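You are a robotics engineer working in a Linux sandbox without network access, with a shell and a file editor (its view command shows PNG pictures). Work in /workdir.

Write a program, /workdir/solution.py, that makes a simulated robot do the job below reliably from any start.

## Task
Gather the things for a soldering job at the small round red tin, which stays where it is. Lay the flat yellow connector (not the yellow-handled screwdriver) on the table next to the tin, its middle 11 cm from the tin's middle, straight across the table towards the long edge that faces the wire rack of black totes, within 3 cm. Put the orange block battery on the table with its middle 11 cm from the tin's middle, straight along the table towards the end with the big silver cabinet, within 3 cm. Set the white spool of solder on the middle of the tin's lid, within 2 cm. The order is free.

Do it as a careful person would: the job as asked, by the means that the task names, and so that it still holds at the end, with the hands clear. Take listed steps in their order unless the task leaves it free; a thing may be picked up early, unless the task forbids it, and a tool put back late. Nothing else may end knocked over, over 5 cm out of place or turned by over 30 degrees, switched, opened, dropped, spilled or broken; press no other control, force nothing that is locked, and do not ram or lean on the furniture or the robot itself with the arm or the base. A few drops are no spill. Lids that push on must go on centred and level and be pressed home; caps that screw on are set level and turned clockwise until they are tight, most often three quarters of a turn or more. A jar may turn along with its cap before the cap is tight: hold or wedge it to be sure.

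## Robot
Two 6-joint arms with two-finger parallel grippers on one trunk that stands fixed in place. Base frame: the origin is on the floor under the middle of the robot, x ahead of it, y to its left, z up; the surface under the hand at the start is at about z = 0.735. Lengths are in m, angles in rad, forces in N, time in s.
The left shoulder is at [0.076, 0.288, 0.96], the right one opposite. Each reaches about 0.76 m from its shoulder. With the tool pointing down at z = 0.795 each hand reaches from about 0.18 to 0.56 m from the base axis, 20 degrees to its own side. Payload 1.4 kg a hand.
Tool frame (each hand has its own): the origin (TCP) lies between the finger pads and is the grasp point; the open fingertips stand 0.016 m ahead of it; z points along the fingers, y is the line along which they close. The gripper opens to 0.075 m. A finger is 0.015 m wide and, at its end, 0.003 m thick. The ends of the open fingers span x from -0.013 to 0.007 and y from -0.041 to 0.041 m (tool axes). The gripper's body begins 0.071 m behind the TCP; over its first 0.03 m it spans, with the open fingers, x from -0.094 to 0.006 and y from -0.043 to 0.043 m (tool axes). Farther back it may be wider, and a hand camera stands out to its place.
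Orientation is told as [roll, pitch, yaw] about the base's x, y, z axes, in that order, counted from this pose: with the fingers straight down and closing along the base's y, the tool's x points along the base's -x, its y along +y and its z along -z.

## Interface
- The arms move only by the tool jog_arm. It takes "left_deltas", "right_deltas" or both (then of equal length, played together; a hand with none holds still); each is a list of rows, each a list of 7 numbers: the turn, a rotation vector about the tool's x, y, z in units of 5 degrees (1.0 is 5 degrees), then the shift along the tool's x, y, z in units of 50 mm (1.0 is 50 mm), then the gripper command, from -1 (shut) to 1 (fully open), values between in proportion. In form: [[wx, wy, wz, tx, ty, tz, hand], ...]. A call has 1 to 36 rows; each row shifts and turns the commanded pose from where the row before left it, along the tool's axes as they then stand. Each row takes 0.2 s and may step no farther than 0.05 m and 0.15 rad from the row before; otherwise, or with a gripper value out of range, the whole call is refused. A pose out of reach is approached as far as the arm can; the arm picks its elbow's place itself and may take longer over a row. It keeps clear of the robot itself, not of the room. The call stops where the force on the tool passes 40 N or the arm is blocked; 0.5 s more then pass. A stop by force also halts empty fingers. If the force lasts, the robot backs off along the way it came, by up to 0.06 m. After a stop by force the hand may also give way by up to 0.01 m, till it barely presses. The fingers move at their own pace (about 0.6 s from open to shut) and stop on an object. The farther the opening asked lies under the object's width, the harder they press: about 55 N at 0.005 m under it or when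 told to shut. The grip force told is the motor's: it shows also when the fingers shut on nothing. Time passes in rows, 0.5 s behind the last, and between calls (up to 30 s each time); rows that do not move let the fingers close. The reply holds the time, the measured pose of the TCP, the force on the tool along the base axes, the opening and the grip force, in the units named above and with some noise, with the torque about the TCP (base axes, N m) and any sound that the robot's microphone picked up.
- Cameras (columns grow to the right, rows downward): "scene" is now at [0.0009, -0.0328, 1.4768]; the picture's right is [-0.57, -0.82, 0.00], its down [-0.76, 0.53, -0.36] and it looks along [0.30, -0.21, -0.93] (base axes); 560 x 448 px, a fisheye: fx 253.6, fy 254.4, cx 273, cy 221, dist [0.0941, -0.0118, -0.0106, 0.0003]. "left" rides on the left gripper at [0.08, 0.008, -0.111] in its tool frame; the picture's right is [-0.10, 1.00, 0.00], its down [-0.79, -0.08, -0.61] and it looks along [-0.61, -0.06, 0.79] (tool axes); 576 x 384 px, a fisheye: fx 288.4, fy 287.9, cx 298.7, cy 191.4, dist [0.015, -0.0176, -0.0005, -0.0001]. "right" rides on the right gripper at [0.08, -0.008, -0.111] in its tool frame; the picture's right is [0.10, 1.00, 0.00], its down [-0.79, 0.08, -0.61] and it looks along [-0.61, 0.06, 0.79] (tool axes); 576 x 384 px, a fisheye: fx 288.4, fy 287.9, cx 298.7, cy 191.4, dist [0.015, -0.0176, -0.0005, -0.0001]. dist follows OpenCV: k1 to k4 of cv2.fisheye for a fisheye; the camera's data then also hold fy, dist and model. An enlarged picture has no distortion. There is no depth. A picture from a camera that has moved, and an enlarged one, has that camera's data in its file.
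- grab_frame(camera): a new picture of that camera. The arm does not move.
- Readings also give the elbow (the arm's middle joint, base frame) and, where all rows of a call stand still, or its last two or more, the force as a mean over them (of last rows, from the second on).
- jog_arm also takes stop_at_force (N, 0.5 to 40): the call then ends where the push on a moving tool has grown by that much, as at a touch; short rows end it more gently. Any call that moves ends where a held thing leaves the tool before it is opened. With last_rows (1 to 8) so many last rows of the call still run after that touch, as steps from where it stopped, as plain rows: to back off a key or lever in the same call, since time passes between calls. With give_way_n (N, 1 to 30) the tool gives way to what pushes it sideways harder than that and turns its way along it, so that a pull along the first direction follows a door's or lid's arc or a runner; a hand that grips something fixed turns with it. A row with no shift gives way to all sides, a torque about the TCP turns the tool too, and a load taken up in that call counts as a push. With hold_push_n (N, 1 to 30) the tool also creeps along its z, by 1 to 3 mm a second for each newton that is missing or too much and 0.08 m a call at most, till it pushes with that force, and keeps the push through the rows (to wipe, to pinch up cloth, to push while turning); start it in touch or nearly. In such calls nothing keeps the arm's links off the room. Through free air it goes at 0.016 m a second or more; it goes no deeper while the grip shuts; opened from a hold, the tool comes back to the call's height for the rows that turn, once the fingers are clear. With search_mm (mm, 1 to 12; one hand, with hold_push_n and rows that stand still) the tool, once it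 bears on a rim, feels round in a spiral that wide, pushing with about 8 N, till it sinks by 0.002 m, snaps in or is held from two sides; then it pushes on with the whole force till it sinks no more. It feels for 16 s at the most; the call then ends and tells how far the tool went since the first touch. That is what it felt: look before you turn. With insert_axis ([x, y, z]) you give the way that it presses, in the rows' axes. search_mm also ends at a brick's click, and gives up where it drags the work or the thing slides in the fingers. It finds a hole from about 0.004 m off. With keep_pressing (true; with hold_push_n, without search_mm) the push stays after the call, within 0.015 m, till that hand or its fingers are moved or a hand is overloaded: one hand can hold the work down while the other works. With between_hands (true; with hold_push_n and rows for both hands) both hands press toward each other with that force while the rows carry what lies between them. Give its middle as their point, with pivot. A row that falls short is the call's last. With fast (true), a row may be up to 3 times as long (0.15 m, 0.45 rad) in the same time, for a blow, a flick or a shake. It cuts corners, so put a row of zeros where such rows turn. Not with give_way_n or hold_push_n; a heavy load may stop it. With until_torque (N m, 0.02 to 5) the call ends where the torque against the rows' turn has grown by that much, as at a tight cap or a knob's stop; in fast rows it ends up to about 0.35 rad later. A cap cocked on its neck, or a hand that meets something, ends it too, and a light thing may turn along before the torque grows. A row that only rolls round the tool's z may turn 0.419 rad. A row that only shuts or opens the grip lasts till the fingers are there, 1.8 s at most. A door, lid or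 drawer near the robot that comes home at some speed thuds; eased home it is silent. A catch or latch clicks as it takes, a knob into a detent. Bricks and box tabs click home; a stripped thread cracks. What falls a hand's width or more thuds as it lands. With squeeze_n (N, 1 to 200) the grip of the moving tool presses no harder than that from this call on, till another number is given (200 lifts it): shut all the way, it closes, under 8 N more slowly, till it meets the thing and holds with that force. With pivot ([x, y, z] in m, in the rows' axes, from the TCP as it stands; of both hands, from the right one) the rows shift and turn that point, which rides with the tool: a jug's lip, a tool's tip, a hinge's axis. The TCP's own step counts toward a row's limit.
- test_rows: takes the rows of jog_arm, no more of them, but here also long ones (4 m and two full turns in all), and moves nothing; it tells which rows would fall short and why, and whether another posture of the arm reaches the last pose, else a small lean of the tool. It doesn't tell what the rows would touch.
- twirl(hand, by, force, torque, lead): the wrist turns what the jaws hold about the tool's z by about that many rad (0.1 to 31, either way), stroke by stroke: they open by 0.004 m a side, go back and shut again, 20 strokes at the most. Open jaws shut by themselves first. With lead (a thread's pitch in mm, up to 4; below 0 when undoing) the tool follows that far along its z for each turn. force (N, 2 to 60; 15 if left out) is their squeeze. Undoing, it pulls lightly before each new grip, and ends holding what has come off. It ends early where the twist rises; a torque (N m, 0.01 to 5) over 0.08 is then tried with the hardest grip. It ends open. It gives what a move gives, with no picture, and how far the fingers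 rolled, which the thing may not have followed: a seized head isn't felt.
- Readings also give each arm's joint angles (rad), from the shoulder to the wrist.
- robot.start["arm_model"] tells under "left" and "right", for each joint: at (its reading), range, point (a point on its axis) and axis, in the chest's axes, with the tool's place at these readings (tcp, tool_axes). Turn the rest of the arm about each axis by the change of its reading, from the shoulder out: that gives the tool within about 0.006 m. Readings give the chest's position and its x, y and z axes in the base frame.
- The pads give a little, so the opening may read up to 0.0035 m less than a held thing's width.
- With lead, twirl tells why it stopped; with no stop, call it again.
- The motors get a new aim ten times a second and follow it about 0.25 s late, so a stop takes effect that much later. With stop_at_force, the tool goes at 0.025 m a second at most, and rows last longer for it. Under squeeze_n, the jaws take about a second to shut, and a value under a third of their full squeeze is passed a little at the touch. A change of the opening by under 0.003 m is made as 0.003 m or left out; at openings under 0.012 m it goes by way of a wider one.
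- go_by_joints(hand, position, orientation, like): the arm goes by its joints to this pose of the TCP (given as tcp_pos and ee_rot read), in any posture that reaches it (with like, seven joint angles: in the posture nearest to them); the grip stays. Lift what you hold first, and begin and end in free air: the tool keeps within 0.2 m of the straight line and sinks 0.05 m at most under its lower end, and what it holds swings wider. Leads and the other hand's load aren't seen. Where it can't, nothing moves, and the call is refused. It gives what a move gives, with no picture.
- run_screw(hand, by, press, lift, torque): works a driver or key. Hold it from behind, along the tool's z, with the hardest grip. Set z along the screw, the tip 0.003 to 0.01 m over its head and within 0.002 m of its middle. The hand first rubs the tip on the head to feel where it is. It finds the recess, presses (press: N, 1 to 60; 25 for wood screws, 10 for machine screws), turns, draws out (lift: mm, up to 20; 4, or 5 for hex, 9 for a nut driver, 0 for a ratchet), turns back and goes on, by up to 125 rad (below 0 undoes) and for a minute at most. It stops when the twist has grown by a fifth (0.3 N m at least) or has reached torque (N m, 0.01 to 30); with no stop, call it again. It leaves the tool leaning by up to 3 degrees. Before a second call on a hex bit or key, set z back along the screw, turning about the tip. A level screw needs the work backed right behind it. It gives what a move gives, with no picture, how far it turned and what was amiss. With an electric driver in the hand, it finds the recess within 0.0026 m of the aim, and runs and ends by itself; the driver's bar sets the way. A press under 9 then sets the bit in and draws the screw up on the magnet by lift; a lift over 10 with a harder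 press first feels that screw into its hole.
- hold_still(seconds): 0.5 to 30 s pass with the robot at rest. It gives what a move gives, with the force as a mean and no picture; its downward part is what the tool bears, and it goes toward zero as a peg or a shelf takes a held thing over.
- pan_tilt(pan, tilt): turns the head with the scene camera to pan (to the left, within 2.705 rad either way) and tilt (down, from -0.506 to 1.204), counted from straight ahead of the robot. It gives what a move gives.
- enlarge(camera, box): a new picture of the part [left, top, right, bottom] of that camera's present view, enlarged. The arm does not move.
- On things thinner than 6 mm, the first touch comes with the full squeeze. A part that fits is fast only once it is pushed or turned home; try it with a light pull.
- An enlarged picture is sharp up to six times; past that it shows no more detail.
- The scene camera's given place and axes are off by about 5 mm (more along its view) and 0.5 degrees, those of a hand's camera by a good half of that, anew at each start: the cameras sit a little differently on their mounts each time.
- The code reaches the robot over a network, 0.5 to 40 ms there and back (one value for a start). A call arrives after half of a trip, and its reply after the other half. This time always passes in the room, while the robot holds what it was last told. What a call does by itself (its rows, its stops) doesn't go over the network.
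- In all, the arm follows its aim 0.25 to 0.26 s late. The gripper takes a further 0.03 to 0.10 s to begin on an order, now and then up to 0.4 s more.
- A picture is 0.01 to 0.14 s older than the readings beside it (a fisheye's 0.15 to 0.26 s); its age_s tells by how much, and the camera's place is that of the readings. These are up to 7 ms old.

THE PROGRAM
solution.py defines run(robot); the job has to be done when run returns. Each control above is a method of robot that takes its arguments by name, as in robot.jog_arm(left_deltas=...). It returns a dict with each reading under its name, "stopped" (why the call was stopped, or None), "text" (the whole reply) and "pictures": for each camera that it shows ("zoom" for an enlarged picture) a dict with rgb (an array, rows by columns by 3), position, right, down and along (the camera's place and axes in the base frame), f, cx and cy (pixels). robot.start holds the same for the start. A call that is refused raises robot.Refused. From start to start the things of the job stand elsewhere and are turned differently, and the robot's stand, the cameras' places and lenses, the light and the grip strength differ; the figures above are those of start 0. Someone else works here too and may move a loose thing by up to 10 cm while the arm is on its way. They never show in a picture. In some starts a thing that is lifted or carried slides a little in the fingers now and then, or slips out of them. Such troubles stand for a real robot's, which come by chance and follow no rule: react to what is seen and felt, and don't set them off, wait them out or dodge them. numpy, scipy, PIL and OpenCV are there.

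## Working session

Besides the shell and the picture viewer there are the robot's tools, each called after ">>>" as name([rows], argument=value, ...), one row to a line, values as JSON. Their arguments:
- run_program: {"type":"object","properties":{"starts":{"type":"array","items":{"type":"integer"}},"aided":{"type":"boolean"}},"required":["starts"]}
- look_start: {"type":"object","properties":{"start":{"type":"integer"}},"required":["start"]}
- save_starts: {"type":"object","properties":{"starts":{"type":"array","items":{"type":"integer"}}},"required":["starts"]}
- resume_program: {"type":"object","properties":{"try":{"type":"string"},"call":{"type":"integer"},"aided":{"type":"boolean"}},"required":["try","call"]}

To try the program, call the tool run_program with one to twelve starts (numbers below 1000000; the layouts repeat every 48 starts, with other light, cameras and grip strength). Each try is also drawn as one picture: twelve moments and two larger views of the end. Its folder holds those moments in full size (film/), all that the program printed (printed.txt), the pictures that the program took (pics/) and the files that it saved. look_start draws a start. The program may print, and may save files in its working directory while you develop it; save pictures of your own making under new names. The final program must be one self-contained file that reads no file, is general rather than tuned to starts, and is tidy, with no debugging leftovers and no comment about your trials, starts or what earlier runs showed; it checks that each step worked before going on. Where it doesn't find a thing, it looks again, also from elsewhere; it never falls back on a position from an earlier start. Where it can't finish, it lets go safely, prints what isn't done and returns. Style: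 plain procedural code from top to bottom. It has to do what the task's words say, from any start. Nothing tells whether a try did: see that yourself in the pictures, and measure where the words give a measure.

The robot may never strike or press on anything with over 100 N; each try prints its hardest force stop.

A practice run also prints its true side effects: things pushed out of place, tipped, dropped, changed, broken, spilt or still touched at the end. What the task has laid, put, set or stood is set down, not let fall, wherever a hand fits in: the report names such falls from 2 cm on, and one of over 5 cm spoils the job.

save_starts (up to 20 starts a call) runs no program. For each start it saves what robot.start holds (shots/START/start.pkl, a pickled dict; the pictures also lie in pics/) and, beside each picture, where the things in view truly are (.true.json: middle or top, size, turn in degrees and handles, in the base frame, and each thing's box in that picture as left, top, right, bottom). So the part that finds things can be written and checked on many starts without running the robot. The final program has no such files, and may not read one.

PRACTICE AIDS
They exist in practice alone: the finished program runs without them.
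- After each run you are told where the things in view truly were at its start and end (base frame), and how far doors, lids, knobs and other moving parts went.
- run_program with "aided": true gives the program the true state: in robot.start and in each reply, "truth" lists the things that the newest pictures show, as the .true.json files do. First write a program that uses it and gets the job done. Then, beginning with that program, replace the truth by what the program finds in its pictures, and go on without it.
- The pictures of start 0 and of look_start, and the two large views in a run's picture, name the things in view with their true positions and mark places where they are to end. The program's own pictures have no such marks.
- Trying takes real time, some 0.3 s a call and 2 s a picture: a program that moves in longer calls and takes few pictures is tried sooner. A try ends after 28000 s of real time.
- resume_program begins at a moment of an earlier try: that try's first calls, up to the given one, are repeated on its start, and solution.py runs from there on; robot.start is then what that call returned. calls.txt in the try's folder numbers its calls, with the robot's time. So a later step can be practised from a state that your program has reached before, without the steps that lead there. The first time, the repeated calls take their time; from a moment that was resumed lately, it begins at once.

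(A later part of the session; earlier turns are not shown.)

```bash
cd /workdir; ls; wc -l src/*.py; cat src/c_motion.py
```

```text
build.py
cal1.py
camerr.py
col.py
dev.py
e1.py
e2.py
e3.py
ed.py
explib.py
farplan.py
grid.py
hv.py
kin.py
lg.py
nt.sh
nt2.sh
off.py
pics
plate_pts.pkl
raw.py
rep.py
res.py
runs
sg.py
shots
solution.py
src
src_before_far
src_before_plate2
src_before_search
st1.py
start0
starts.pkl
sv.py
t1.py
t10.py
t11.py
t12.py
t13.py
t14.py
t15.py
t16.py
t17.py
t18.py
t19.py
t2.py
t20.py
t21.py
t22.py
t23.py
t24.py
t3.py
t30.py
t31.py
t32.py
t4.py
t40.py
t41.py
t42.py
t43.py
t44.py
t45.py
t5.py
t50.py
t51.py
t52.py
t53.py
t54.py
t55.py
t56.py
t57.py
t6.py
t60.py
t61.py
t62.py
t63.py
t64.py
t65.py
t66.py
t67.py
t68.py
t69.py
t7.py
t8.py
t9.py
tab.py
unused.py
vis0.py
x_data.py
x_drag.py
x_drag2.py
x_look.py
x_plate.py
x_resume.py
x_sing.py
x_sink.py
x_survey.py
  275 src/a_head.py
  298 src/b_vision.py
  177 src/c_motion.py
  300 src/d_survey.py
  232 src/e_plan.py
  375 src/f_job.py
  135 src/z_dev.py
 1792 total


# ------------------------------------------------------------ moving the arms
#
# A pose is a position and a matrix of axes. "Read" poses are what the robot
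# tells; "true" poses include the error that the hand's camera has shown.

class Setback(Exception):
    """A step did not work out."""


def new_cell(robot):
    """Everything that is known about the robot and the table."""
    cell = SimpleNamespace(robot=robot, readings=robot.start, things={}, clutter=None, home_pan=0.0,
                           toward_rack=None, failed=[],
                           opening={hand: WIDEST for hand in SIDE},
                           error={hand: (np.zeros(3), np.eye(3)) for hand in SIDE})
    cell.command = {hand: read_pose(cell, hand) for hand in SIDE}
    return cell


def read_pose(cell, hand, readings=None):
    readings = readings or cell.readings
    turn = Rotation.from_euler("xyz", readings[hand + "_ee_rot"]).as_matrix()
    return np.array(readings[hand + "_tcp_pos"], float), turn @ FINGERS_DOWN


def true_pose(cell, hand):
    return as_true(cell, hand, read_pose(cell, hand))


def as_read(cell, hand, pose):
    shift, turn = cell.error[hand]
    return pose[0] - shift, turn.T @ pose[1]


def joints_at(cell, hand, pose):
    return joints_for(hand, *as_read(cell, hand, pose))[0]


def as_true(cell, hand, pose):
    shift, turn = cell.error[hand]
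    return pose[0] + shift, turn @ pose[1]


def raised(cell, hand, pose, rise):
    return as_true(cell, hand, risen(hand, *as_read(cell, hand, pose), rise))


def backed(cell, hand, pose, back):
    """True poses drawn back along the fingers; the farther, the more they are upright and the elbow is bent."""
    axes = matrix(np.cross(UP, pose[1][..., 2]) * back / 0.3) @ pose[1]
    read = as_read(cell, hand, (pose[0] - back * axes[..., 2], axes))
    return as_true(cell, hand, within_reach(hand, *read, reserve=0.1 * back))


def grip_width(cell, hand):
    return cell.readings[hand + "_grip_width"]


def go_to(cell, hand, pose):
    """Go by the joints to a read pose. This also settles where the command stands."""
    orientation = Rotation.from_matrix(pose[1] @ FINGERS_DOWN).as_euler("xyz")
    cell.command[hand] = pose
    with suppress(cell.robot.Refused):
        cell.readings = cell.robot.go_by_joints(hand=hand, position=pose[0].tolist(), orientation=orientation.tolist(),
                                                like=joints_for(hand, *pose)[0].tolist())


def jog(cell, hand, poses, pace, settling=0):
    """Lead the command through read poses, by the pace a row at most, and check that the hand follows."""
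    position, axes = cell.command[hand]
    rows, stopped, grip = [], None, 2 * cell.opening[hand] / WIDEST - 1
    for pose in poses:
        for goal, goal_axes in zip(*straight_path(hand, (position, axes), pose, pace)):
            rows.append(np.r_[vector(axes.T @ goal_axes) / (5 * DEGREE), (goal - position) @ axes / 0.05, grip].tolist())
            position, axes = goal, goal_axes
    rows += [[0, 0, 0, 0, 0, 0, grip]] * settling
    while rows and not stopped:
        cell.readings = cell.robot.jog_arm(**{hand + "_deltas": rows[:36]})
        rows, stopped = rows[36:], cell.readings["stopped"]
    cell.command[hand] = position, axes
    behind = length(position - read_pose(cell, hand)[0])
    if stopped or behind > 0.035:
        say('STOP', hand, stopped, cell.readings[hand + "_force"], (position - read_pose(cell, hand)[0]) * 1000)  #dev
        go_to(cell, hand, read_pose(cell, hand))
        # Friction alone can make a stretched arm count as blocked just short of its aim.
        if behind > 0.025 or "blocked" not in stopped:
            raise Setback(stopped or f"the {hand} hand did not follow")


def set_opening(cell, hand, opening):
    cell.opening[hand] = float(np.clip(opening, 0, WIDEST))
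    jog(cell, hand, [cell.command[hand]], 0.01)


def travel(cell, hand, stations, pace=0.045):
    """Move through free air by way of these sets of joint angles."""
    jog(cell, hand, zip(*joint_path(hand, joints_for(hand, *cell.command[hand])[0], *stations)), pace)


def way_in(cell, hand, pose):
    """Joint angles from the parked arm to a pose: first round, then down."""
    joints = joints_at(cell, hand, pose)
    return [np.r_[joints[0], PARKED[1:]], joints]


def miss_of(cell, hand, goal):
    position, axes = true_pose(cell, hand)
    return length(goal[0] - position) + 0.06 * length(vector(goal[1] @ axes.T))


def ease(cell, hand, goal, within):
    """Go gently to a true pose, then move each joint's command on by what friction leaves of its way.

    The corrections are small, as large ones set the arm swinging, and they never press the hand down hard.
    """
    for attempt in range(11):
        say('   ease', (true_pose(cell, hand)[0] - goal[0]) * 1000, vector(true_pose(cell, hand)[1] @ goal[1].T) / DEGREE, 'lead', (cell.command[hand][0] - read_pose(cell, hand)[0]) * 1000, cell.readings[hand + "_force"], truths(), level=2)  #dev
        miss = miss_of(cell, hand, goal)
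        if miss < within + 0.0005 * attempt:
            return
        part, lower = (min(0.007 / miss, 1), 0.014) if attempt else (1, 0.005)
        way = joints_at(cell, hand, goal) - joints_for(hand, *read_pose(cell, hand))[0]
        position, axes, _ = pose_for(hand, joints_for(hand, *cell.command[hand])[0] + part * way)
        position[2] = max(position[2], as_read(cell, hand, goal)[0][2] - lower)
        jog(cell, hand, [within_reach(hand, position, axes, reserve=-0.0005)], 0.005, settling=3)
    raise Setback(f"the {hand} hand did not get to its place")


def lift(cell, hand, rise, pace=0.012):
    """Raise the hand. It tilts where a joint comes to the end of its range."""
    rises = np.linspace(0, rise, int(rise / 0.025) + 2)[1:, None]
    joints = joints_for(hand, *risen(hand, *cell.command[hand], rises))[0]
    jog(cell, hand, zip(*pose_for(hand, in_range(joints))[:2]), pace)


def sink(cell, hand, depth):
    """Go down in short steps till the hand stops following. Tells whether it did within this depth.

    The joints are soft, so a touch shows far sooner in the hand's place than in the force.
    Friction alone can hold the hand for a step or two.
    """
    heights = []
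    for _ in range(int(depth / 0.002)):
        position, axes = cell.command[hand]
        jog(cell, hand, [within_reach(hand, position - 0.002 * UP, axes)], 0.004)
        heights.append(read_pose(cell, hand)[0][2])
        say('   down', true_pose(cell, hand)[0] * 1000, 'lead', (cell.command[hand][0] - read_pose(cell, hand)[0]) * 1000, cell.readings[hand + "_force"], level=2)  #dev
        under_way = heights[0] - heights[-1] > 0.005 or heights[-1] - position[2] > 0.01
        if under_way and len(heights) > 5 and heights[-6] - heights[-1] < 0.003:
            jog(cell, hand, [(position + 0.005 * UP, axes)], 0.004)
            return True
    return False


def swing_in(cell, hand):
    """Swing the hand level toward the robot's middle, away from tall things that may stand beside or over it."""
    position, axes = cell.command[hand]
    offset = position - SHOULDER[hand]
    angle = -SIDE[hand] * max(SIDE[hand] * bearing_of(offset) + INWARD, 0)
    with suppress(Setback):
        jog(cell, hand, [(SHOULDER[hand] + turn @ offset, axes) for turn in turned("z", np.linspace(0, angle, 8))], 0.02)


def park(cell, hand):
    """Take the arm up and to its side, out of the head camera's way. Where it is held up, it backs off first."""
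    for _ in range(4):
        with suppress(Setback):
            lift(cell, hand, max(1.12 - cell.command[hand][0][2], 0), 0.04)
            travel(cell, hand, [np.r_[joints_for(hand, *cell.command[hand])[0][0], PARKED[1:]], PARKED])
            break
        with suppress(Setback):
            position, axes = cell.command[hand]
            jog(cell, hand, [within_reach(hand, position - 0.03 * axes[:, 2], axes)], 0.01)
    go_to(cell, hand, pose_for(hand, PARKED)[:2])
    cell.error[hand] = np.zeros(3), np.eye(3)
```

```bash
cd /workdir; cat src/f_job.py
```

```text
# ---------------------------------------------- looking with the hand's camera

GOOD_FIT = 0.45


def hand_close_up(cell, hand, thing, radius):
    """A close picture of where a thing should be, or None if that is out of the camera's view."""
    camera = hand_camera(cell, hand)
    return enlarged(cell, hand, camera, thing.middle, radius) if in_view(camera, thing.middle, 20) else None


def close_outlines(close, thing, within, hidden):
    found = outlines(close, thing.kind, thing.middle, within, hidden)
    return found + (edge_outlines(close, thing, hidden) if thing.kind in ("spool", "battery") else [])


def hand_fit(sights, pivot, doubt, start):
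    """The hand's shift and turn and the loose thing's slide that explain these (outline, thing) pairs."""
    def corrected(values):
        turn = matrix(values[3:6])
        return [(SimpleNamespace(**{**vars(outline), "rim": outline.rim @ turn.T,
                                    "camera": moved_camera(outline.camera, values[:3], turn, pivot)}),
                 thing if thing.kind == "tin" else shifted(thing, values[6:])) for outline, thing in sights]

    spread = np.array([0.011] * 3 + [3.3 * DEGREE] * 3 + [0.005, 0.005, 8 * DEGREE]) * doubt
    values = best_fit(lambda trial: [rim_gaps(outline.camera["position"], outline.rim, thing)
                                     for outline, thing in corrected(trial)], spread, start)
    draw_fit(corrected(values))  #dev
    score = min(match(*sight, strictness=2 * doubt ** 2) for sight in corrected(values))
    return SimpleNamespace(sights=sights, values=values, score=score - (length(values / spread) / 5) ** 4)


def best_sight(found, thing, pivot, doubt):
    """The best fit of a thing to one of these outlines, or None. From afar a battery's turn can be mistaken."""
    turns = [0, np.pi / 2] if thing.kind == "battery" and upright(thing) and doubt == 1 else [0]
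    fits = []
    for outline, turn in product(found, turns):
        guess = shifted(thing, [0, 0, turn])
        offset = guess.middle - outline.camera["position"]
        for shift in np.zeros(3), offset - length(offset) * likeliest_ray(outline, guess):
            fits.append(hand_fit([(outline, guess)], pivot, doubt, np.r_[shift, np.zeros(6)]))
    say('  saw', thing.kind, *[(round(float(f.score), 2), f.sights[0][0].shows, f.values * UNITS) for f in sorted(fits, key=lambda f: -f.score)[:1]], level=1)  #dev
    return max(fits, key=lambda fit: fit.score, default=None)


def sight_of(cell, hand, thing, doubt):
    """Look at a thing with the hand's camera. Gives a fit or None, and whether the thing should have shown."""
    close = hand_close_up(cell, hand, thing, 0.07)
    if close is None:
        return None, False
    pivot, camera, best = true_pose(cell, hand)[0], close, None
    for _ in range(2):
        hidden = behind_arms(cell, close) | behind_others(cell, camera, thing.kind, thing.middle)
        keep_sight(close, thing, hidden, 0.03, true_pose(cell, hand))  #dev
        fit = best_sight(close_outlines(close, thing, 0.045, hidden), thing, pivot, doubt)
        if fit and fit.score > (best.score if best else GOOD_FIT):
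            best = fit
        if not fit or not 0.1 < fit.score < 0.85:
            break
        # What stands in front of the thing shifts along with it.
        camera = moved_camera(close, fit.values[:3], matrix(fit.values[3:6]), pivot)
    return best, share(hidden, silhouette(camera, shape_of(thing))) < 0.4


def correct_hand(cell, hand, kinds, doubt, settling=0.5):
    """Correct the hand's error, and a loose thing's place, by what its camera sees.

    Tells whether the first of the things is as expected: seen or, on a later look, hidden.
    """
    cell.readings = cell.robot.hold_still(seconds=settling)
    best, in_sight = sight_of(cell, hand, cell.things[kinds[0]], doubt)
    if not best:
        say('  unseen', kinds[0], 'in sight' if in_sight else 'hidden', level=1)  #dev
        return doubt < 1 and not in_sight
    other = sight_of(cell, hand, cell.things[kinds[1]], doubt)[0] if kinds[1:] else None
    if other:
        start = np.r_[other.values[:6], best.values[6:] + np.r_[(other.values - best.values)[:2], 0]]
        both = hand_fit(best.sights + other.sights, true_pose(cell, hand)[0], doubt, start)
        say('  both', round(both.score, 2), both.values * UNITS, level=1)  #dev
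        if both.score < 0.2 and min(best.score, other.score) > 0.8:
            return False
        best = both if both.score > GOOD_FIT else best
    thing, (shift, turn) = best.sights[0][1], cell.error[hand]
    cell.error[hand] = shift + best.values[:3], matrix(best.values[3:6]) @ turn
    cell.things[thing.kind] = thing if thing.kind == "tin" else shifted(thing, best.values[6:])
    say('  error', cell.error[hand][0] * 1000, vector(cell.error[hand][1]) / DEGREE, level=1)  #dev
    return True


def slid(hold, values):
    """The hold after the thing has shifted and turned between the pads."""
    turn = matrix(values[3:])
    return new_thing(hold.kind, PAD + values[:3] + turn @ (hold.middle - PAD), turn @ hold.axes)


def measured_hold(cell, hand, hold):
    """The hold as the hand's camera shows it.

    Any thing may slide in the fingers. The small ones sit square between the pads;
    the long connector may stay askew, or swing about the line between them.
    """
    squared = np.r_[0, 0, 0, np.cross(closing_line(hold), [0, 1, 0])]
    if hold.kind == "connector":
        guesses, play = [squared] + [np.r_[0, 0, 0, 0, swing * DEGREE, 0] for swing in (0, -15, 15)], [6, 8, 6]
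    else:
        hold, guesses, play = slid(hold, squared), [np.zeros(6)], [2, 2, 2]
    spread = np.r_[0.006, 0.003, 0.006, np.radians(play)]

    cell.readings = cell.robot.hold_still(seconds=0.5)
    pose = true_pose(cell, hand)
    close = hand_close_up(cell, hand, held_thing(hold, pose), 0.06)
    found = close_outlines(close, held_thing(hold, pose), 0.035, behind_arms(cell, close)) if close else []
    close and keep_sight(close, held_thing(hold, pose), behind_arms(cell, close), 0.02, pose)  #dev
    best, best_score = hold, GOOD_FIT - 0.05
    for outline, guess in product(found, guesses):
        values = guess + best_fit(lambda trial: [rim_gaps(close["position"], outline.rim,
                                                          held_thing(slid(hold, guess + trial), pose))], spread)
        score = match(outline, held_thing(slid(hold, values), pose), 1.0) - 0.08 * min(length(values / spread), 3)
        draw_fit([(outline, held_thing(slid(hold, values), pose))])  #dev
        say('  hold', round(score, 2), values * UNITS[:6], level=1)  #dev
        if score > best_score:
            best, best_score = slid(hold, values), score
    say('  held at', describe(cell, held_thing(best, pose)), true_height(held_thing(best, pose)), round(best_score, 2), level=1)  #dev
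    return best


# ------------------------------------------------------------ moving a thing

def holding(cell, hand):
    return cell.opening[hand] == 0 and grip_width(cell, hand) > 0.008


def check_grip(cell, hand, kind):
    if not holding(cell, hand):
        raise Setback(f"the {kind} is not in the fingers")


def grip_pose(cell, plan):
    return pose_on(cell.things[plan.hold.kind], plan.hold)


def look_at(cell, plan, doubt):
    kind = plan.hold.kind
    if not any(correct_hand(cell, plan.hand, [kind, "tin"], doubt, settling) for settling in (0.5, 3.0)):
        raise Setback(f"the {kind} is not where it was")


def renew(cell, plan):
    """Plan the grip anew with what the hand's camera has shown."""
    renewed = best_plan(cell, cell.things[plan.hold.kind], plan.spot, [plan.hand], true_pose(cell, plan.hand)[1])
    if renewed is None:
        raise Setback(f"there is no room to grip the {plan.hold.kind}")
    plan.grip, plan.hold, plan.opening = renewed.grip, renewed.hold, renewed.opening


def hover(cell, plan):
    """Bring the open fingers over a thing, looking on the way.

    The hand's error changes as the arm stretches, so a grip that proves to be too far out is planned anew.
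    """
    hand = plan.hand

    def far():
        return backed(cell, hand, grip_pose(cell, plan), FAR_LOOK)

    def near():
        return raised(cell, hand, grip_pose(cell, plan), NEAR_LOOK)

    travel(cell, hand, way_in(cell, hand, far()))
    look_at(cell, plan, 1)
    renew(cell, plan)
    if miss_of(cell, hand, far()) > 0.03:
        travel(cell, hand, [joints_at(cell, hand, far())], 0.02)
        look_at(cell, plan, 0.7)
    ease(cell, hand, near(), 0.005)
    look_at(cell, plan, 0.7)
    if spare_reach(cell, hand, grip_pose(cell, plan)) < STRETCHED:
        retreat = far()
        renew(cell, plan)
        if miss_of(cell, hand, near()) > 0.03:
            travel(cell, hand, [joints_at(cell, hand, pose) for pose in (retreat, far(), near())], 0.02)
            look_at(cell, plan, 0.7)
    set_opening(cell, hand, plan.opening)
    ease(cell, hand, raised(cell, hand, grip_pose(cell, plan), LAST_LOOK), 0.004)
    look_at(cell, plan, 0.4)


def lower_round(cell, plan):
    """Lower the open fingers round a thing. A stretched arm swings, so its hand is rested lightly on the table."""
    hand, pose = plan.hand, grip_pose(cell, plan)
    height = min(heights_of(hand, pose, plan.opening))
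    ease(cell, hand, raised(cell, hand, pose, 0.012), 0.004)
    if spare_reach(cell, hand, pose) > 1.5 * STRETCHED or height > 0.01:
        ease(cell, hand, pose, 0.003)
    else:
        position, axes = cell.command[hand]
        jog(cell, hand, [within_reach(hand, position - (0.02 + height) * UP, axes)], 0.003, settling=3)
    say('  lowered', (true_pose(cell, hand)[0] - pose[0]) * 1000, 'height', height * 1000, 'spare', spare_reach(cell, hand, pose) * 1000, cell.readings[hand + "_force"], level=1)  #dev


def pick_up(cell, plan):
    hand, kind = plan.hand, plan.hold.kind
    plan.grip = true_pose(cell, hand)
    plan.hold = pinched(hold_of(cell.things[kind], plan.grip))
    set_opening(cell, hand, 0)
    say('  grip', grip_width(cell, hand), cell.readings[hand + '_grasp_force'], level=1)  #dev
    check_grip(cell, hand, kind)
    under_plate = PLATE_FRONT + 0.01 - surface(cell.things[kind])[:, 0].min()
    if under_plate > 0:
        position, axes = cell.command[hand]
        jog(cell, hand, [(position + 0.015 * UP + ahead * level(0.0), axes) for ahead in (0, under_plate)], 0.008)
    lift(cell, hand, 0.04)
    check_grip(cell, hand, kind)


def carry(cell, hand, hold, end):
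    """Carry the held thing till it is over its place at this TCP pose."""
    over, cost = best_carry(cell, hand, hold, true_pose(cell, hand), end)
    if not np.isfinite(cost):
        raise Setback(f"there is no way to carry the {hold.kind}")
    travel(cell, hand, [joints_at(cell, hand, pose) for pose in over], 0.02)
    check_grip(cell, hand, hold.kind)


def deliver(cell, plan):
    """Carry the held thing to its spot and lower it till it rests there."""
    hand, kind = plan.hand, plan.hold.kind

    def placing():
        plan.hold = measured_hold(cell, hand, plan.hold)
        end, cost = best_placing(cell, hand, plan.hold, plan.spot, plan.opening, true_pose(cell, hand))
        say('  placing', round(cost, 2), tell_pose(end), level=1)  #dev
        if not np.isfinite(cost):
            raise Setback(f"there is no room to set the {kind} down")
        return end

    end = placing()
    carry(cell, hand, plan.hold, end)
    cell.things[kind] = held_thing(plan.hold, true_pose(cell, hand))
    correct_hand(cell, hand, ["tin"], 0.7)
    end = placing()
    ease(cell, hand, raised(cell, hand, end, 0.04), 0.005)
    ease(cell, hand, raised(cell, hand, end, 0.018), 0.003)
    touched = sink(cell, hand, 0.06)
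    check_grip(cell, hand, kind)
    say('  touch', (true_pose(cell, hand)[0] - end[0]) * 1000, level=1)  #dev
    if not touched:
        raise Setback(f"the {kind} found nothing to rest on")


def put_back(cell, plan):
    """Lower the held thing where it came from or, if the way there is blocked, where it is."""
    with suppress(Setback):
        carry(cell, plan.hand, plan.hold, plan.grip)
        ease(cell, plan.hand, raised(cell, plan.hand, plan.grip, 0.03), 0.005)
    with suppress(Setback):
        if holding(cell, plan.hand):
            sink(cell, plan.hand, 0.25)


def withdraw(cell, plan):
    """Let go, and take the hand up and away."""
    hand = plan.hand
    with suppress(Setback):
        if holding(cell, hand):
            cell.things[plan.hold.kind] = held_thing(plan.hold, true_pose(cell, hand))
            set_opening(cell, hand, plan.opening)
        lift(cell, hand, 0.08)
    cell.opening[hand] = WIDEST
    park(cell, hand)


def move_thing(cell, plan):
    """Try to move a thing as planned. Either way, the hand ends empty and parked."""
    try:
        hover(cell, plan)
        lower_round(cell, plan)
        pick_up(cell, plan)
        deliver(cell, plan)
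    except Setback as setback:
        print(f"Setback: {setback}.")
        say('SETBACK', setback)  #dev
        cell.failed.append(plan)
        if holding(cell, plan.hand):
            put_back(cell, plan)
    withdraw(cell, plan)


# ------------------------------------------------------------------- the job

TOLERANCE = {"connector": 0.03, "battery": 0.03, "spool": 0.02}
WELL_WITHIN = 2 / 3
MOST_MOVES = 16


def spot_for(cell, kind):
    """The point that a thing is to rest on. Seen from the table, the cabinet is to the right of the rack."""
    under_tin = np.r_[cell.things["tin"].middle[:2], TABLE]
    return under_tin + {"connector": BESIDE_TIN * cell.toward_rack,
                        "battery": BESIDE_TIN * np.cross(cell.toward_rack, UP),
                        "spool": SIZE["tin"][2] * UP}[kind]


def in_place(cell, kind, part=1.0):
    """Whether a thing was last seen within this part of its tolerance."""
    if kind not in cell.things or "tin" not in cell.things:
        return False
    thing = cell.things[kind]
    foot = thing.middle - extent(thing, UP) / 2 * UP
    say('  off', kind, (foot - spot_for(cell, kind)) * 1000, level=1)  #dev
    return length(foot - spot_for(cell, kind)) < part * TOLERANCE[kind]


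def next_plan(cell, kinds):
    """The easiest move. If no thing can go straight to its spot, one goes part of the way.

    The spool could be knocked off the tin, so it goes last unless it is in the way or the others keep failing.
    """
    others = [kind for kind in kinds if kind != "spool" and sum(plan.hold.kind == kind for plan in cell.failed) < 4]
    crowded = [place for kind in others for place in (cell.things[kind].middle, spot_for(cell, kind))]
    in_the_way = "spool" in kinds and any(apart(cell.things["spool"].middle, place) < 0.09 for place in crowded)
    for part, group in product((1.0, 0.5, 0.3, 0.7), (kinds if in_the_way else others, kinds)):
        plans = []
        for kind in group:
            thing, spot = cell.things[kind], spot_for(cell, kind)
            if part < 1:
                spot = np.r_[(thing.middle + part * (spot - thing.middle))[:2], TABLE]
            plan = best_plan(cell, thing, spot, SIDE)
            if plan and plan.cost < 2:
                return plan
            plans += [plan] if plan else []
        if plans:
            return min(plans, key=lambda plan: plan.cost)
    return None


def get_bearings(cell):
    """Clear the head's view, and find the tin and which way the table lies."""
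    for hand in sorted(SIDE, key=lambda hand: abs(cell.command[hand][0][1])):
        swing_in(cell, hand)
        park(cell, hand)
    if survey(cell, ["tin"]):
        raise Setback("the tin was not found")
    ahead = bearing_of(cell.things["tin"].middle)
    cell.home_pan = ahead - np.copysign(STEREO_PAN / 2, ahead)
    cell.toward_rack = find_rack(cell)


def gather(cell):
    """Look, and move one thing, till the look shows all of them well within their tolerance."""
    for moves in range(MOST_MOVES + 1):
        if "tin" in survey(cell, SIZE):
            raise Setback("the tin was not found")
        kinds = [kind for kind in TOLERANCE if kind in cell.things and not in_place(cell, kind, WELL_WITHIN)]
        if not kinds or moves == MOST_MOVES:
            return
        map_clutter(cell)
        plan = next_plan(cell, kinds)
        if plan is None:
            raise Setback(f"there is no safe way to move the {' or the '.join(kinds)}")
        move_thing(cell, plan)


def run(robot):
    cell = new_cell(robot)
    try:
        get_bearings(cell)
        gather(cell)
    except (Setback, robot.Refused) as setback:
        print(f"Stopped: {setback}.")
        say('STOPPED', setback)  #dev
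    undone = [kind for kind in TOLERANCE if cell.toward_rack is None or not in_place(cell, kind)]
    print(f"Not done: {', '.join(undone)}." if undone else "The connector, the battery and the spool are in place.")
```

```bash
cd /workdir; cat src/a_head.py; cat t69.py
```

```text
"""Gather a connector, a battery and a spool of solder at the red tin.

The head camera finds the things, the table's edge, the rack and the height of
the clutter. Each thing is then moved by the grip that keeps the most room
round the hand; the hand's camera corrects the arm's readings on the way, and
the head camera checks the result. Lengths are in m and angles in rad.
"""
from contextlib import suppress
from itertools import product
from types import SimpleNamespace

import cv2
import numpy as np
from scipy import ndimage, signal
from scipy.spatial.transform import Rotation

TABLE = 0.735
BESIDE_TIN = 0.11
UP = np.array([0.0, 0.0, 1.0])
DEGREE = np.pi / 180


# ---------------------------------------------------------------- geometry

def turned(axis, angle):
    """Rotation matrices about a base axis, for one angle or an array of them."""
    angle = np.asarray(angle, float)
    vectors = angle.reshape(-1, 1) * np.eye(3)["xyz".index(axis)]
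    return Rotation.from_rotvec(vectors).as_matrix().reshape(angle.shape + (3, 3))


def matrix(vector):
    return Rotation.from_rotvec(vector).as_matrix()


def vector(rotation):
    return Rotation.from_matrix(rotation).as_rotvec()


def level(angle):
    """Level unit vectors at these bearings."""
    return np.stack([np.cos(angle), np.sin(angle), 0 * np.asarray(angle)], -1)


def bearing_of(way):
    return np.arctan2(way[..., 1], way[..., 0])


def length(way):
    return np.linalg.norm(way, axis=-1)


def apart(a, b):
    """Level distance between points."""
    return length((a - b)[..., :2])


def carried(pose, points):
    """Points given in the frame of a pose, or of several, in the base frame."""
    position, axes = pose
    return position[..., None, :] + points @ np.swapaxes(axes, -1, -2)


def corners(size):
    return np.array(list(product((-0.5, 0.5), repeat=3))) * np.asarray(size)


def ring(radius, height):
    return radius * level(np.arange(32) * np.pi / 16) + height * UP


def block(size, rounding, height=0.0):
    """Points on a box with rounded edges."""
    ways = np.array(list(product((0, 1), repeat=3))[1:], float)
    ways /= np.linalg.norm(ways, axis=1, keepdims=True)
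    eighth = np.array(size) / 2 - rounding + rounding * ways
    return (corners(2)[:, None] * eighth).reshape(-1, 3) + height * UP


def picked(pose, index):
    return pose[0][index], pose[1][index]


def box_distance(points, middle, axes, size):
    beyond = np.abs((points - middle) @ axes) - np.asarray(size) / 2
    return length(np.maximum(beyond, 0)) + np.minimum(beyond.max(-1), 0)


# -------------------------------------------------------------- the things

SIZE = {"spool": np.array([0.058, 0.058, 0.031]),
        "tin": np.array([0.054, 0.054, 0.059]),
        "battery": np.array([0.026, 0.017, 0.048]),
        "connector": np.array([0.074, 0.026, 0.022])}
ROUND = ("tin", "spool")

# Convex parts whose rims bound the colour of each thing in a picture.
PARTS = {"tin": [np.r_[ring(0.025, -0.0295), ring(0.025, 0.02)],
                 np.r_[ring(0.0267, 0.018), ring(0.0267, 0.0285), ring(0.026, 0.0295)]],
         "spool": [np.r_[ring(0.029, 0.0155), ring(0.029, 0.0135)],
                   np.r_[ring(0.029, -0.0155), ring(0.029, -0.0135)],
                   ring(0.009, 0.0155)],
         "battery": [block((0.0254, 0.0167, 0.0455), 0.0016, -0.00125),
                     block((0.0254, 0.0167, 0.002), 0.001, 0.0205)],
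         "connector": [block(SIZE["connector"], 0.0045)]}

# The ways each thing can rest; the first is the proper one.
RESTS = {"tin": [np.eye(3)],
         "spool": [np.eye(3), turned("y", np.pi / 2)],
         "battery": [np.eye(3), turned("y", np.pi / 2), turned("y", np.pi / 2) @ turned("z", np.pi / 2)],
         "connector": [np.eye(3)]}


def new_thing(kind, middle, axes):
    return SimpleNamespace(kind=kind, middle=np.array(middle, float), axes=axes)


def extent(thing, way):
    """The thing's size along a direction."""
    own = np.abs(np.einsum("...i,...ij->...j", way, thing.axes))
    if thing.kind in ROUND:
        return SIZE[thing.kind][0] * length(own[..., :2]) + SIZE[thing.kind][2] * own[..., 2]
    return own @ SIZE[thing.kind]


def upright(thing):
    return abs(thing.axes[2, 2]) > 0.9


def surface(thing):
    return np.concatenate(PARTS[thing.kind]) @ thing.axes.T + thing.middle


def thing_distance(points, thing):
    if thing.kind not in ROUND:
        return box_distance(points, thing.middle, thing.axes, SIZE[thing.kind])
    own = (points - thing.middle) @ thing.axes
    flat = np.stack([np.hypot(own[..., 0], own[..., 1]), 0 * own[..., 1], own[..., 2]], -1)
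    return box_distance(flat, 0, np.eye(3), SIZE[thing.kind])


# ------------------------------------------------------------------ the arms

SIDE = {"left": 1.0, "right": -1.0}
SHOULDER = {hand: np.array([0.06, 0.3 * side, 0.96]) for hand, side in SIDE.items()}
SHOULDER_OFFSET, UPPER_ARM, WRIST_LINK = 0.02, 0.264, 0.074
FOREARM, FOREARM_BEND = np.hypot(0.245, 0.06), np.arctan2(0.06, 0.245)
WRIST_TO_TCP = np.array([0.044, 0.0, 0.1663])
FINGERS_DOWN = np.diag([-1.0, 1.0, -1.0])
PARKED = np.array([0.0, -0.05, 0.0, 1.3, 0.0, np.pi / 2, 0.0])
INWARD = 0.4
LOWEST = np.array([-2.583, -1.536, -np.inf, 0.035, -1.536, 0.035, -2.059])
HIGHEST = np.array([3.019, 2.059, np.inf, 3.054, 1.536, 3.107, 2.059])
WIDEST = 0.075

# The plate that carries the arms, and the shoulders on it: middle and size.
PLATE = (np.array([0.045, 0.0, 0.825]), np.array([0.24, 0.866, 0.07]))
BODY = [PLATE] + [(place - 0.025 * UP, np.array([0.1, 0.1, 0.14])) for place in SHOULDER.values()]
PLATE_FRONT = PLATE[0][0] + PLATE[1][0] / 2


def joints_for(hand, position, axes):
    """Joint angles for TCP poses, and how much reach each leaves to spare."""
    side = SIDE[hand]
    across, along = axes[..., 0], axes[..., 2]
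    wrist = position - axes @ WRIST_TO_TCP - SHOULDER[hand]
    bearing = bearing_of(wrist)
    outward = level(bearing)
    pitch = np.arctan2(-along[..., 2], (along * outward).sum(-1))
    swing = np.arcsin(np.clip((along * np.cross(UP, outward)).sum(-1), -1, 1))
    out = np.hypot(wrist[..., 0], wrist[..., 1]) - SHOULDER_OFFSET - WRIST_LINK * np.cos(pitch)
    up = wrist[..., 2] + WRIST_LINK * np.sin(pitch)
    span = np.hypot(out, up)
    elbow = np.arccos(np.clip((span ** 2 - UPPER_ARM ** 2 - FOREARM ** 2) / (2 * UPPER_ARM * FOREARM), -1, 1))
    lean = np.arctan2(out, up) - np.arctan2(FOREARM * np.sin(elbow), UPPER_ARM + FOREARM * np.cos(elbow))
    unrolled = -np.sin(pitch)[..., None] * outward - np.cos(pitch)[..., None] * UP
    roll = np.arctan2((np.cross(unrolled, across) * along).sum(-1), (unrolled * across).sum(-1))
    wrist_pitch = pitch - lean - elbow - FOREARM_BEND + np.pi / 2
    joints = [-side * bearing, lean, 0 * lean, elbow + FOREARM_BEND, wrist_pitch, np.pi / 2 + side * swing, -side * roll]
    return np.stack(joints, -1), UPPER_ARM + FOREARM - span


def pose_for(hand, joints):
    """TCP poses for joint angles, and points along the arm from the shoulder to the wrist."""
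    side = SIDE[hand]
    outward = level(-side * joints[..., 0])

    def dipped(angle):
        return np.cos(angle)[..., None] * outward - np.sin(angle)[..., None] * UP

    forearm_pitch = joints[..., 1] + joints[..., 3] - np.pi / 2
    pitch = forearm_pitch + joints[..., 4]
    shoulder = SHOULDER[hand] + SHOULDER_OFFSET * outward
    elbow = shoulder + UPPER_ARM * dipped(joints[..., 1] - np.pi / 2)
    forearm_end = elbow + FOREARM * dipped(forearm_pitch - FOREARM_BEND)
    wrist = forearm_end + WRIST_LINK * dipped(pitch)
    swing, roll = side * (joints[..., 5:6] - np.pi / 2), -side * joints[..., 6:7]
    along = np.cos(swing) * dipped(pitch) + np.sin(swing) * np.cross(UP, outward)
    unrolled = dipped(pitch + np.pi / 2)
    across = np.cos(roll) * unrolled + np.sin(roll) * np.cross(along, unrolled)
    axes = np.stack([across, np.cross(along, across), along], -1)
    links = [shoulder + part * (elbow - shoulder) for part in (0.4, 0.7, 1.0)]
    links += [elbow + part * (forearm_end - elbow) for part in (0.25, 0.5, 0.75, 1.0)]
    links += [wrist, wrist - 0.05 * unrolled]
    return wrist + axes @ WRIST_TO_TCP, axes, np.stack(links, -2)


def tool_axes(heading, tilt, bank=0.0):
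    """Fingers tilted from straight down toward a heading, their closing line banked."""
    return turned("z", heading) @ turned("x", bank) @ turned("y", -np.asarray(tilt)) @ FINGERS_DOWN


def within_reach(hand, position, axes, reserve=0.0):
    """The poses, drawn in toward the shoulder where the elbow would have to straighten."""
    for _ in range(4):
        joints, spare = joints_for(hand, position, axes)
        position = position + np.minimum(spare - 0.002 - reserve, 0)[..., None] * level(-SIDE[hand] * joints[..., 0])
    return position, axes


def risen(hand, position, axes, rise):
    """The poses raised. Near the plate they also move ahead, and they keep the elbow from snapping through."""
    clear = position[..., :1] - PLATE_FRONT
    ahead = np.minimum(0.065 - clear, rise - (clear - 0.01).clip(0, 0.025)).clip(0)
    return within_reach(hand, position + rise * UP + ahead * level(0.0), axes, reserve=0.12 * np.squeeze(rise))


def in_range(joints):
    return np.clip(joints, LOWEST + 0.03, HIGHEST - 0.03)


def joint_path(hand, *stations):
    """TCP poses along straight lines between sets of joint angles, closer together where each line ends."""
    stations, legs = in_range(stations), []
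    for start, end in zip(stations, stations[1:]):
        parts = np.sin(np.linspace(0, np.pi / 2, int(np.abs(end - start).max() / 0.045) + 2)[1:, None])
        legs.append(start + parts * (end - start))
    return pose_for(hand, np.concatenate(legs))[:2]


def straight_path(hand, start, end, pace):
    """TCP poses on the straight way to an end, spaced by the pace, and closer where a joint has far to turn."""
    twist = vector(start[1].T @ end[1])
    parts = np.linspace(0, 1, 201)[:, None]
    way = start[0] + parts * (end[0] - start[0]), start[1] @ matrix(parts * twist)
    turning = np.abs(np.diff(joints_for(hand, *way)[0], axis=0)).max(1)
    effort = np.maximum(max(length(end[0] - start[0]), length(twist) / 3, 1e-6) / 200, turning / 5).cumsum()
    marks = np.linspace(0, effort[-1], int(effort[-1] / pace) + 2)[1:]
    return picked(way, 1 + np.searchsorted(effort, marks).clip(0, 199))


def finger_points(opening, side):
    """Points on one finger, in the tool frame. It is a wedge, with a slanted back."""
    # At the tip and at the root: z, the x of the back, and the thickness.
    tip, root = np.array([(0.016, -0.007, 0.003), (-0.066, -0.094, 0.031)])
    sections = tip + np.linspace(0, 1, 11)[:, None] ** 1.2 * (root - tip)
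    shut = np.array([[x, side * y, z] for z, back, thick in sections
                     for x in (0.005, back / 2, back) for y in (0.0, thick)])
    return shut + np.multiply.outer(opening, [0, side / 2, 0])[..., None, :]


def both_fingers(opening):
    return np.concatenate([finger_points(opening, side) for side in (1, -1)], -2)


def hand_points(hand):
    """Points on the gripper's body and on its camera, in the tool frame."""
    lens = np.array([0.08, 0.008 * SIDE[hand], -0.111])
    look = turned("y", -0.657)
    cube = np.array(list(product((-0.012, 0, 0.012), (-0.013, 0, 0.013), (-0.027, -0.003)))) @ look.T + lens
    stalk = [[x, lens[1] * x / lens[0] + y, -0.114] for x in (0.015, 0.035, 0.055, 0.07) for y in (-0.005, 0.005)]
    rack = list(product([0.007], np.linspace(-0.04, 0.04, 9), [-0.058]))
    rail = list(product(np.linspace(-0.094, 0.006, 6), np.linspace(-0.045, 0.045, 5), [-0.071]))
    behind = list(product((-0.094, -0.044, 0.006), (-0.045, 0, 0.045), [-0.1]))
    return np.r_[cube, stalk, rack, rail, behind]
import pickle,glob,json,numpy as np,re,os
np.set_printoptions(precision=3,suppress=True,linewidth=200)
S={}
for f in glob.glob('shots/*/start.pkl'):
    try: S[int(f.split('/')[1])]=pickle.load(open(f,'rb'))
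    except Exception as e: pass
for f in sorted(glob.glob('runs/*/log.pkl')):
    n=int(re.search(r'start(\d+)',f).group(1))
    if n not in S: S[n]=pickle.load(open(f,'rb'))[0][2]
# table pose by layout
T={}
for l in range(48):
    for f in glob.glob(f'shots/{l}/pics/*.true.json'):
        d=json.load(open(f))
        for t in (d if isinstance(d,list) else d['things']):
            if t['name']=='flux tin lid': T[l]=(np.array(t['centre']),t['yaw'])
R=[]
for n,s in sorted(S.items()):
    if n%48 not in T: continue
    c,yaw=T[n%48]; a=np.radians(yaw+90); ax=np.array([[np.cos(a),np.sin(a),0],[-np.sin(a),np.cos(a),0],[0,0,1]])
    for h in('left','right'):
        p=np.array(s[h+'_tcp_pos']); q=ax@(p-[c[0],c[1],0])+[0.41,0,0]
        R.append((n,h,p,q,yaw+90,np.array(s[h+'_ee_rot'])))
pickle.dump(R,open('starts.pkl','wb'))
print(len(R)//2,'starts')
for h in('left','right'):
    P=np.array([r[2] for r in R if r[1]==h]); print(h,P.min(0),P.max(0),np.abs([r[5] for r in R if r[1]==h]).max(0))
print('table frame (tin at .41,0): lid (0.408,0.567), blower (0.225,0.542,1.144)')
for r in sorted(R,key=lambda r:-r[3][1]):
    if r[3][1]>0.3 : print(r[0],r[1],r[2],r[3],r[4])
print('other end')
for r in sorted(R,key=lambda r:r[3][1])[:8]: print(r[0],r[1],r[2],r[3],r[4])
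```

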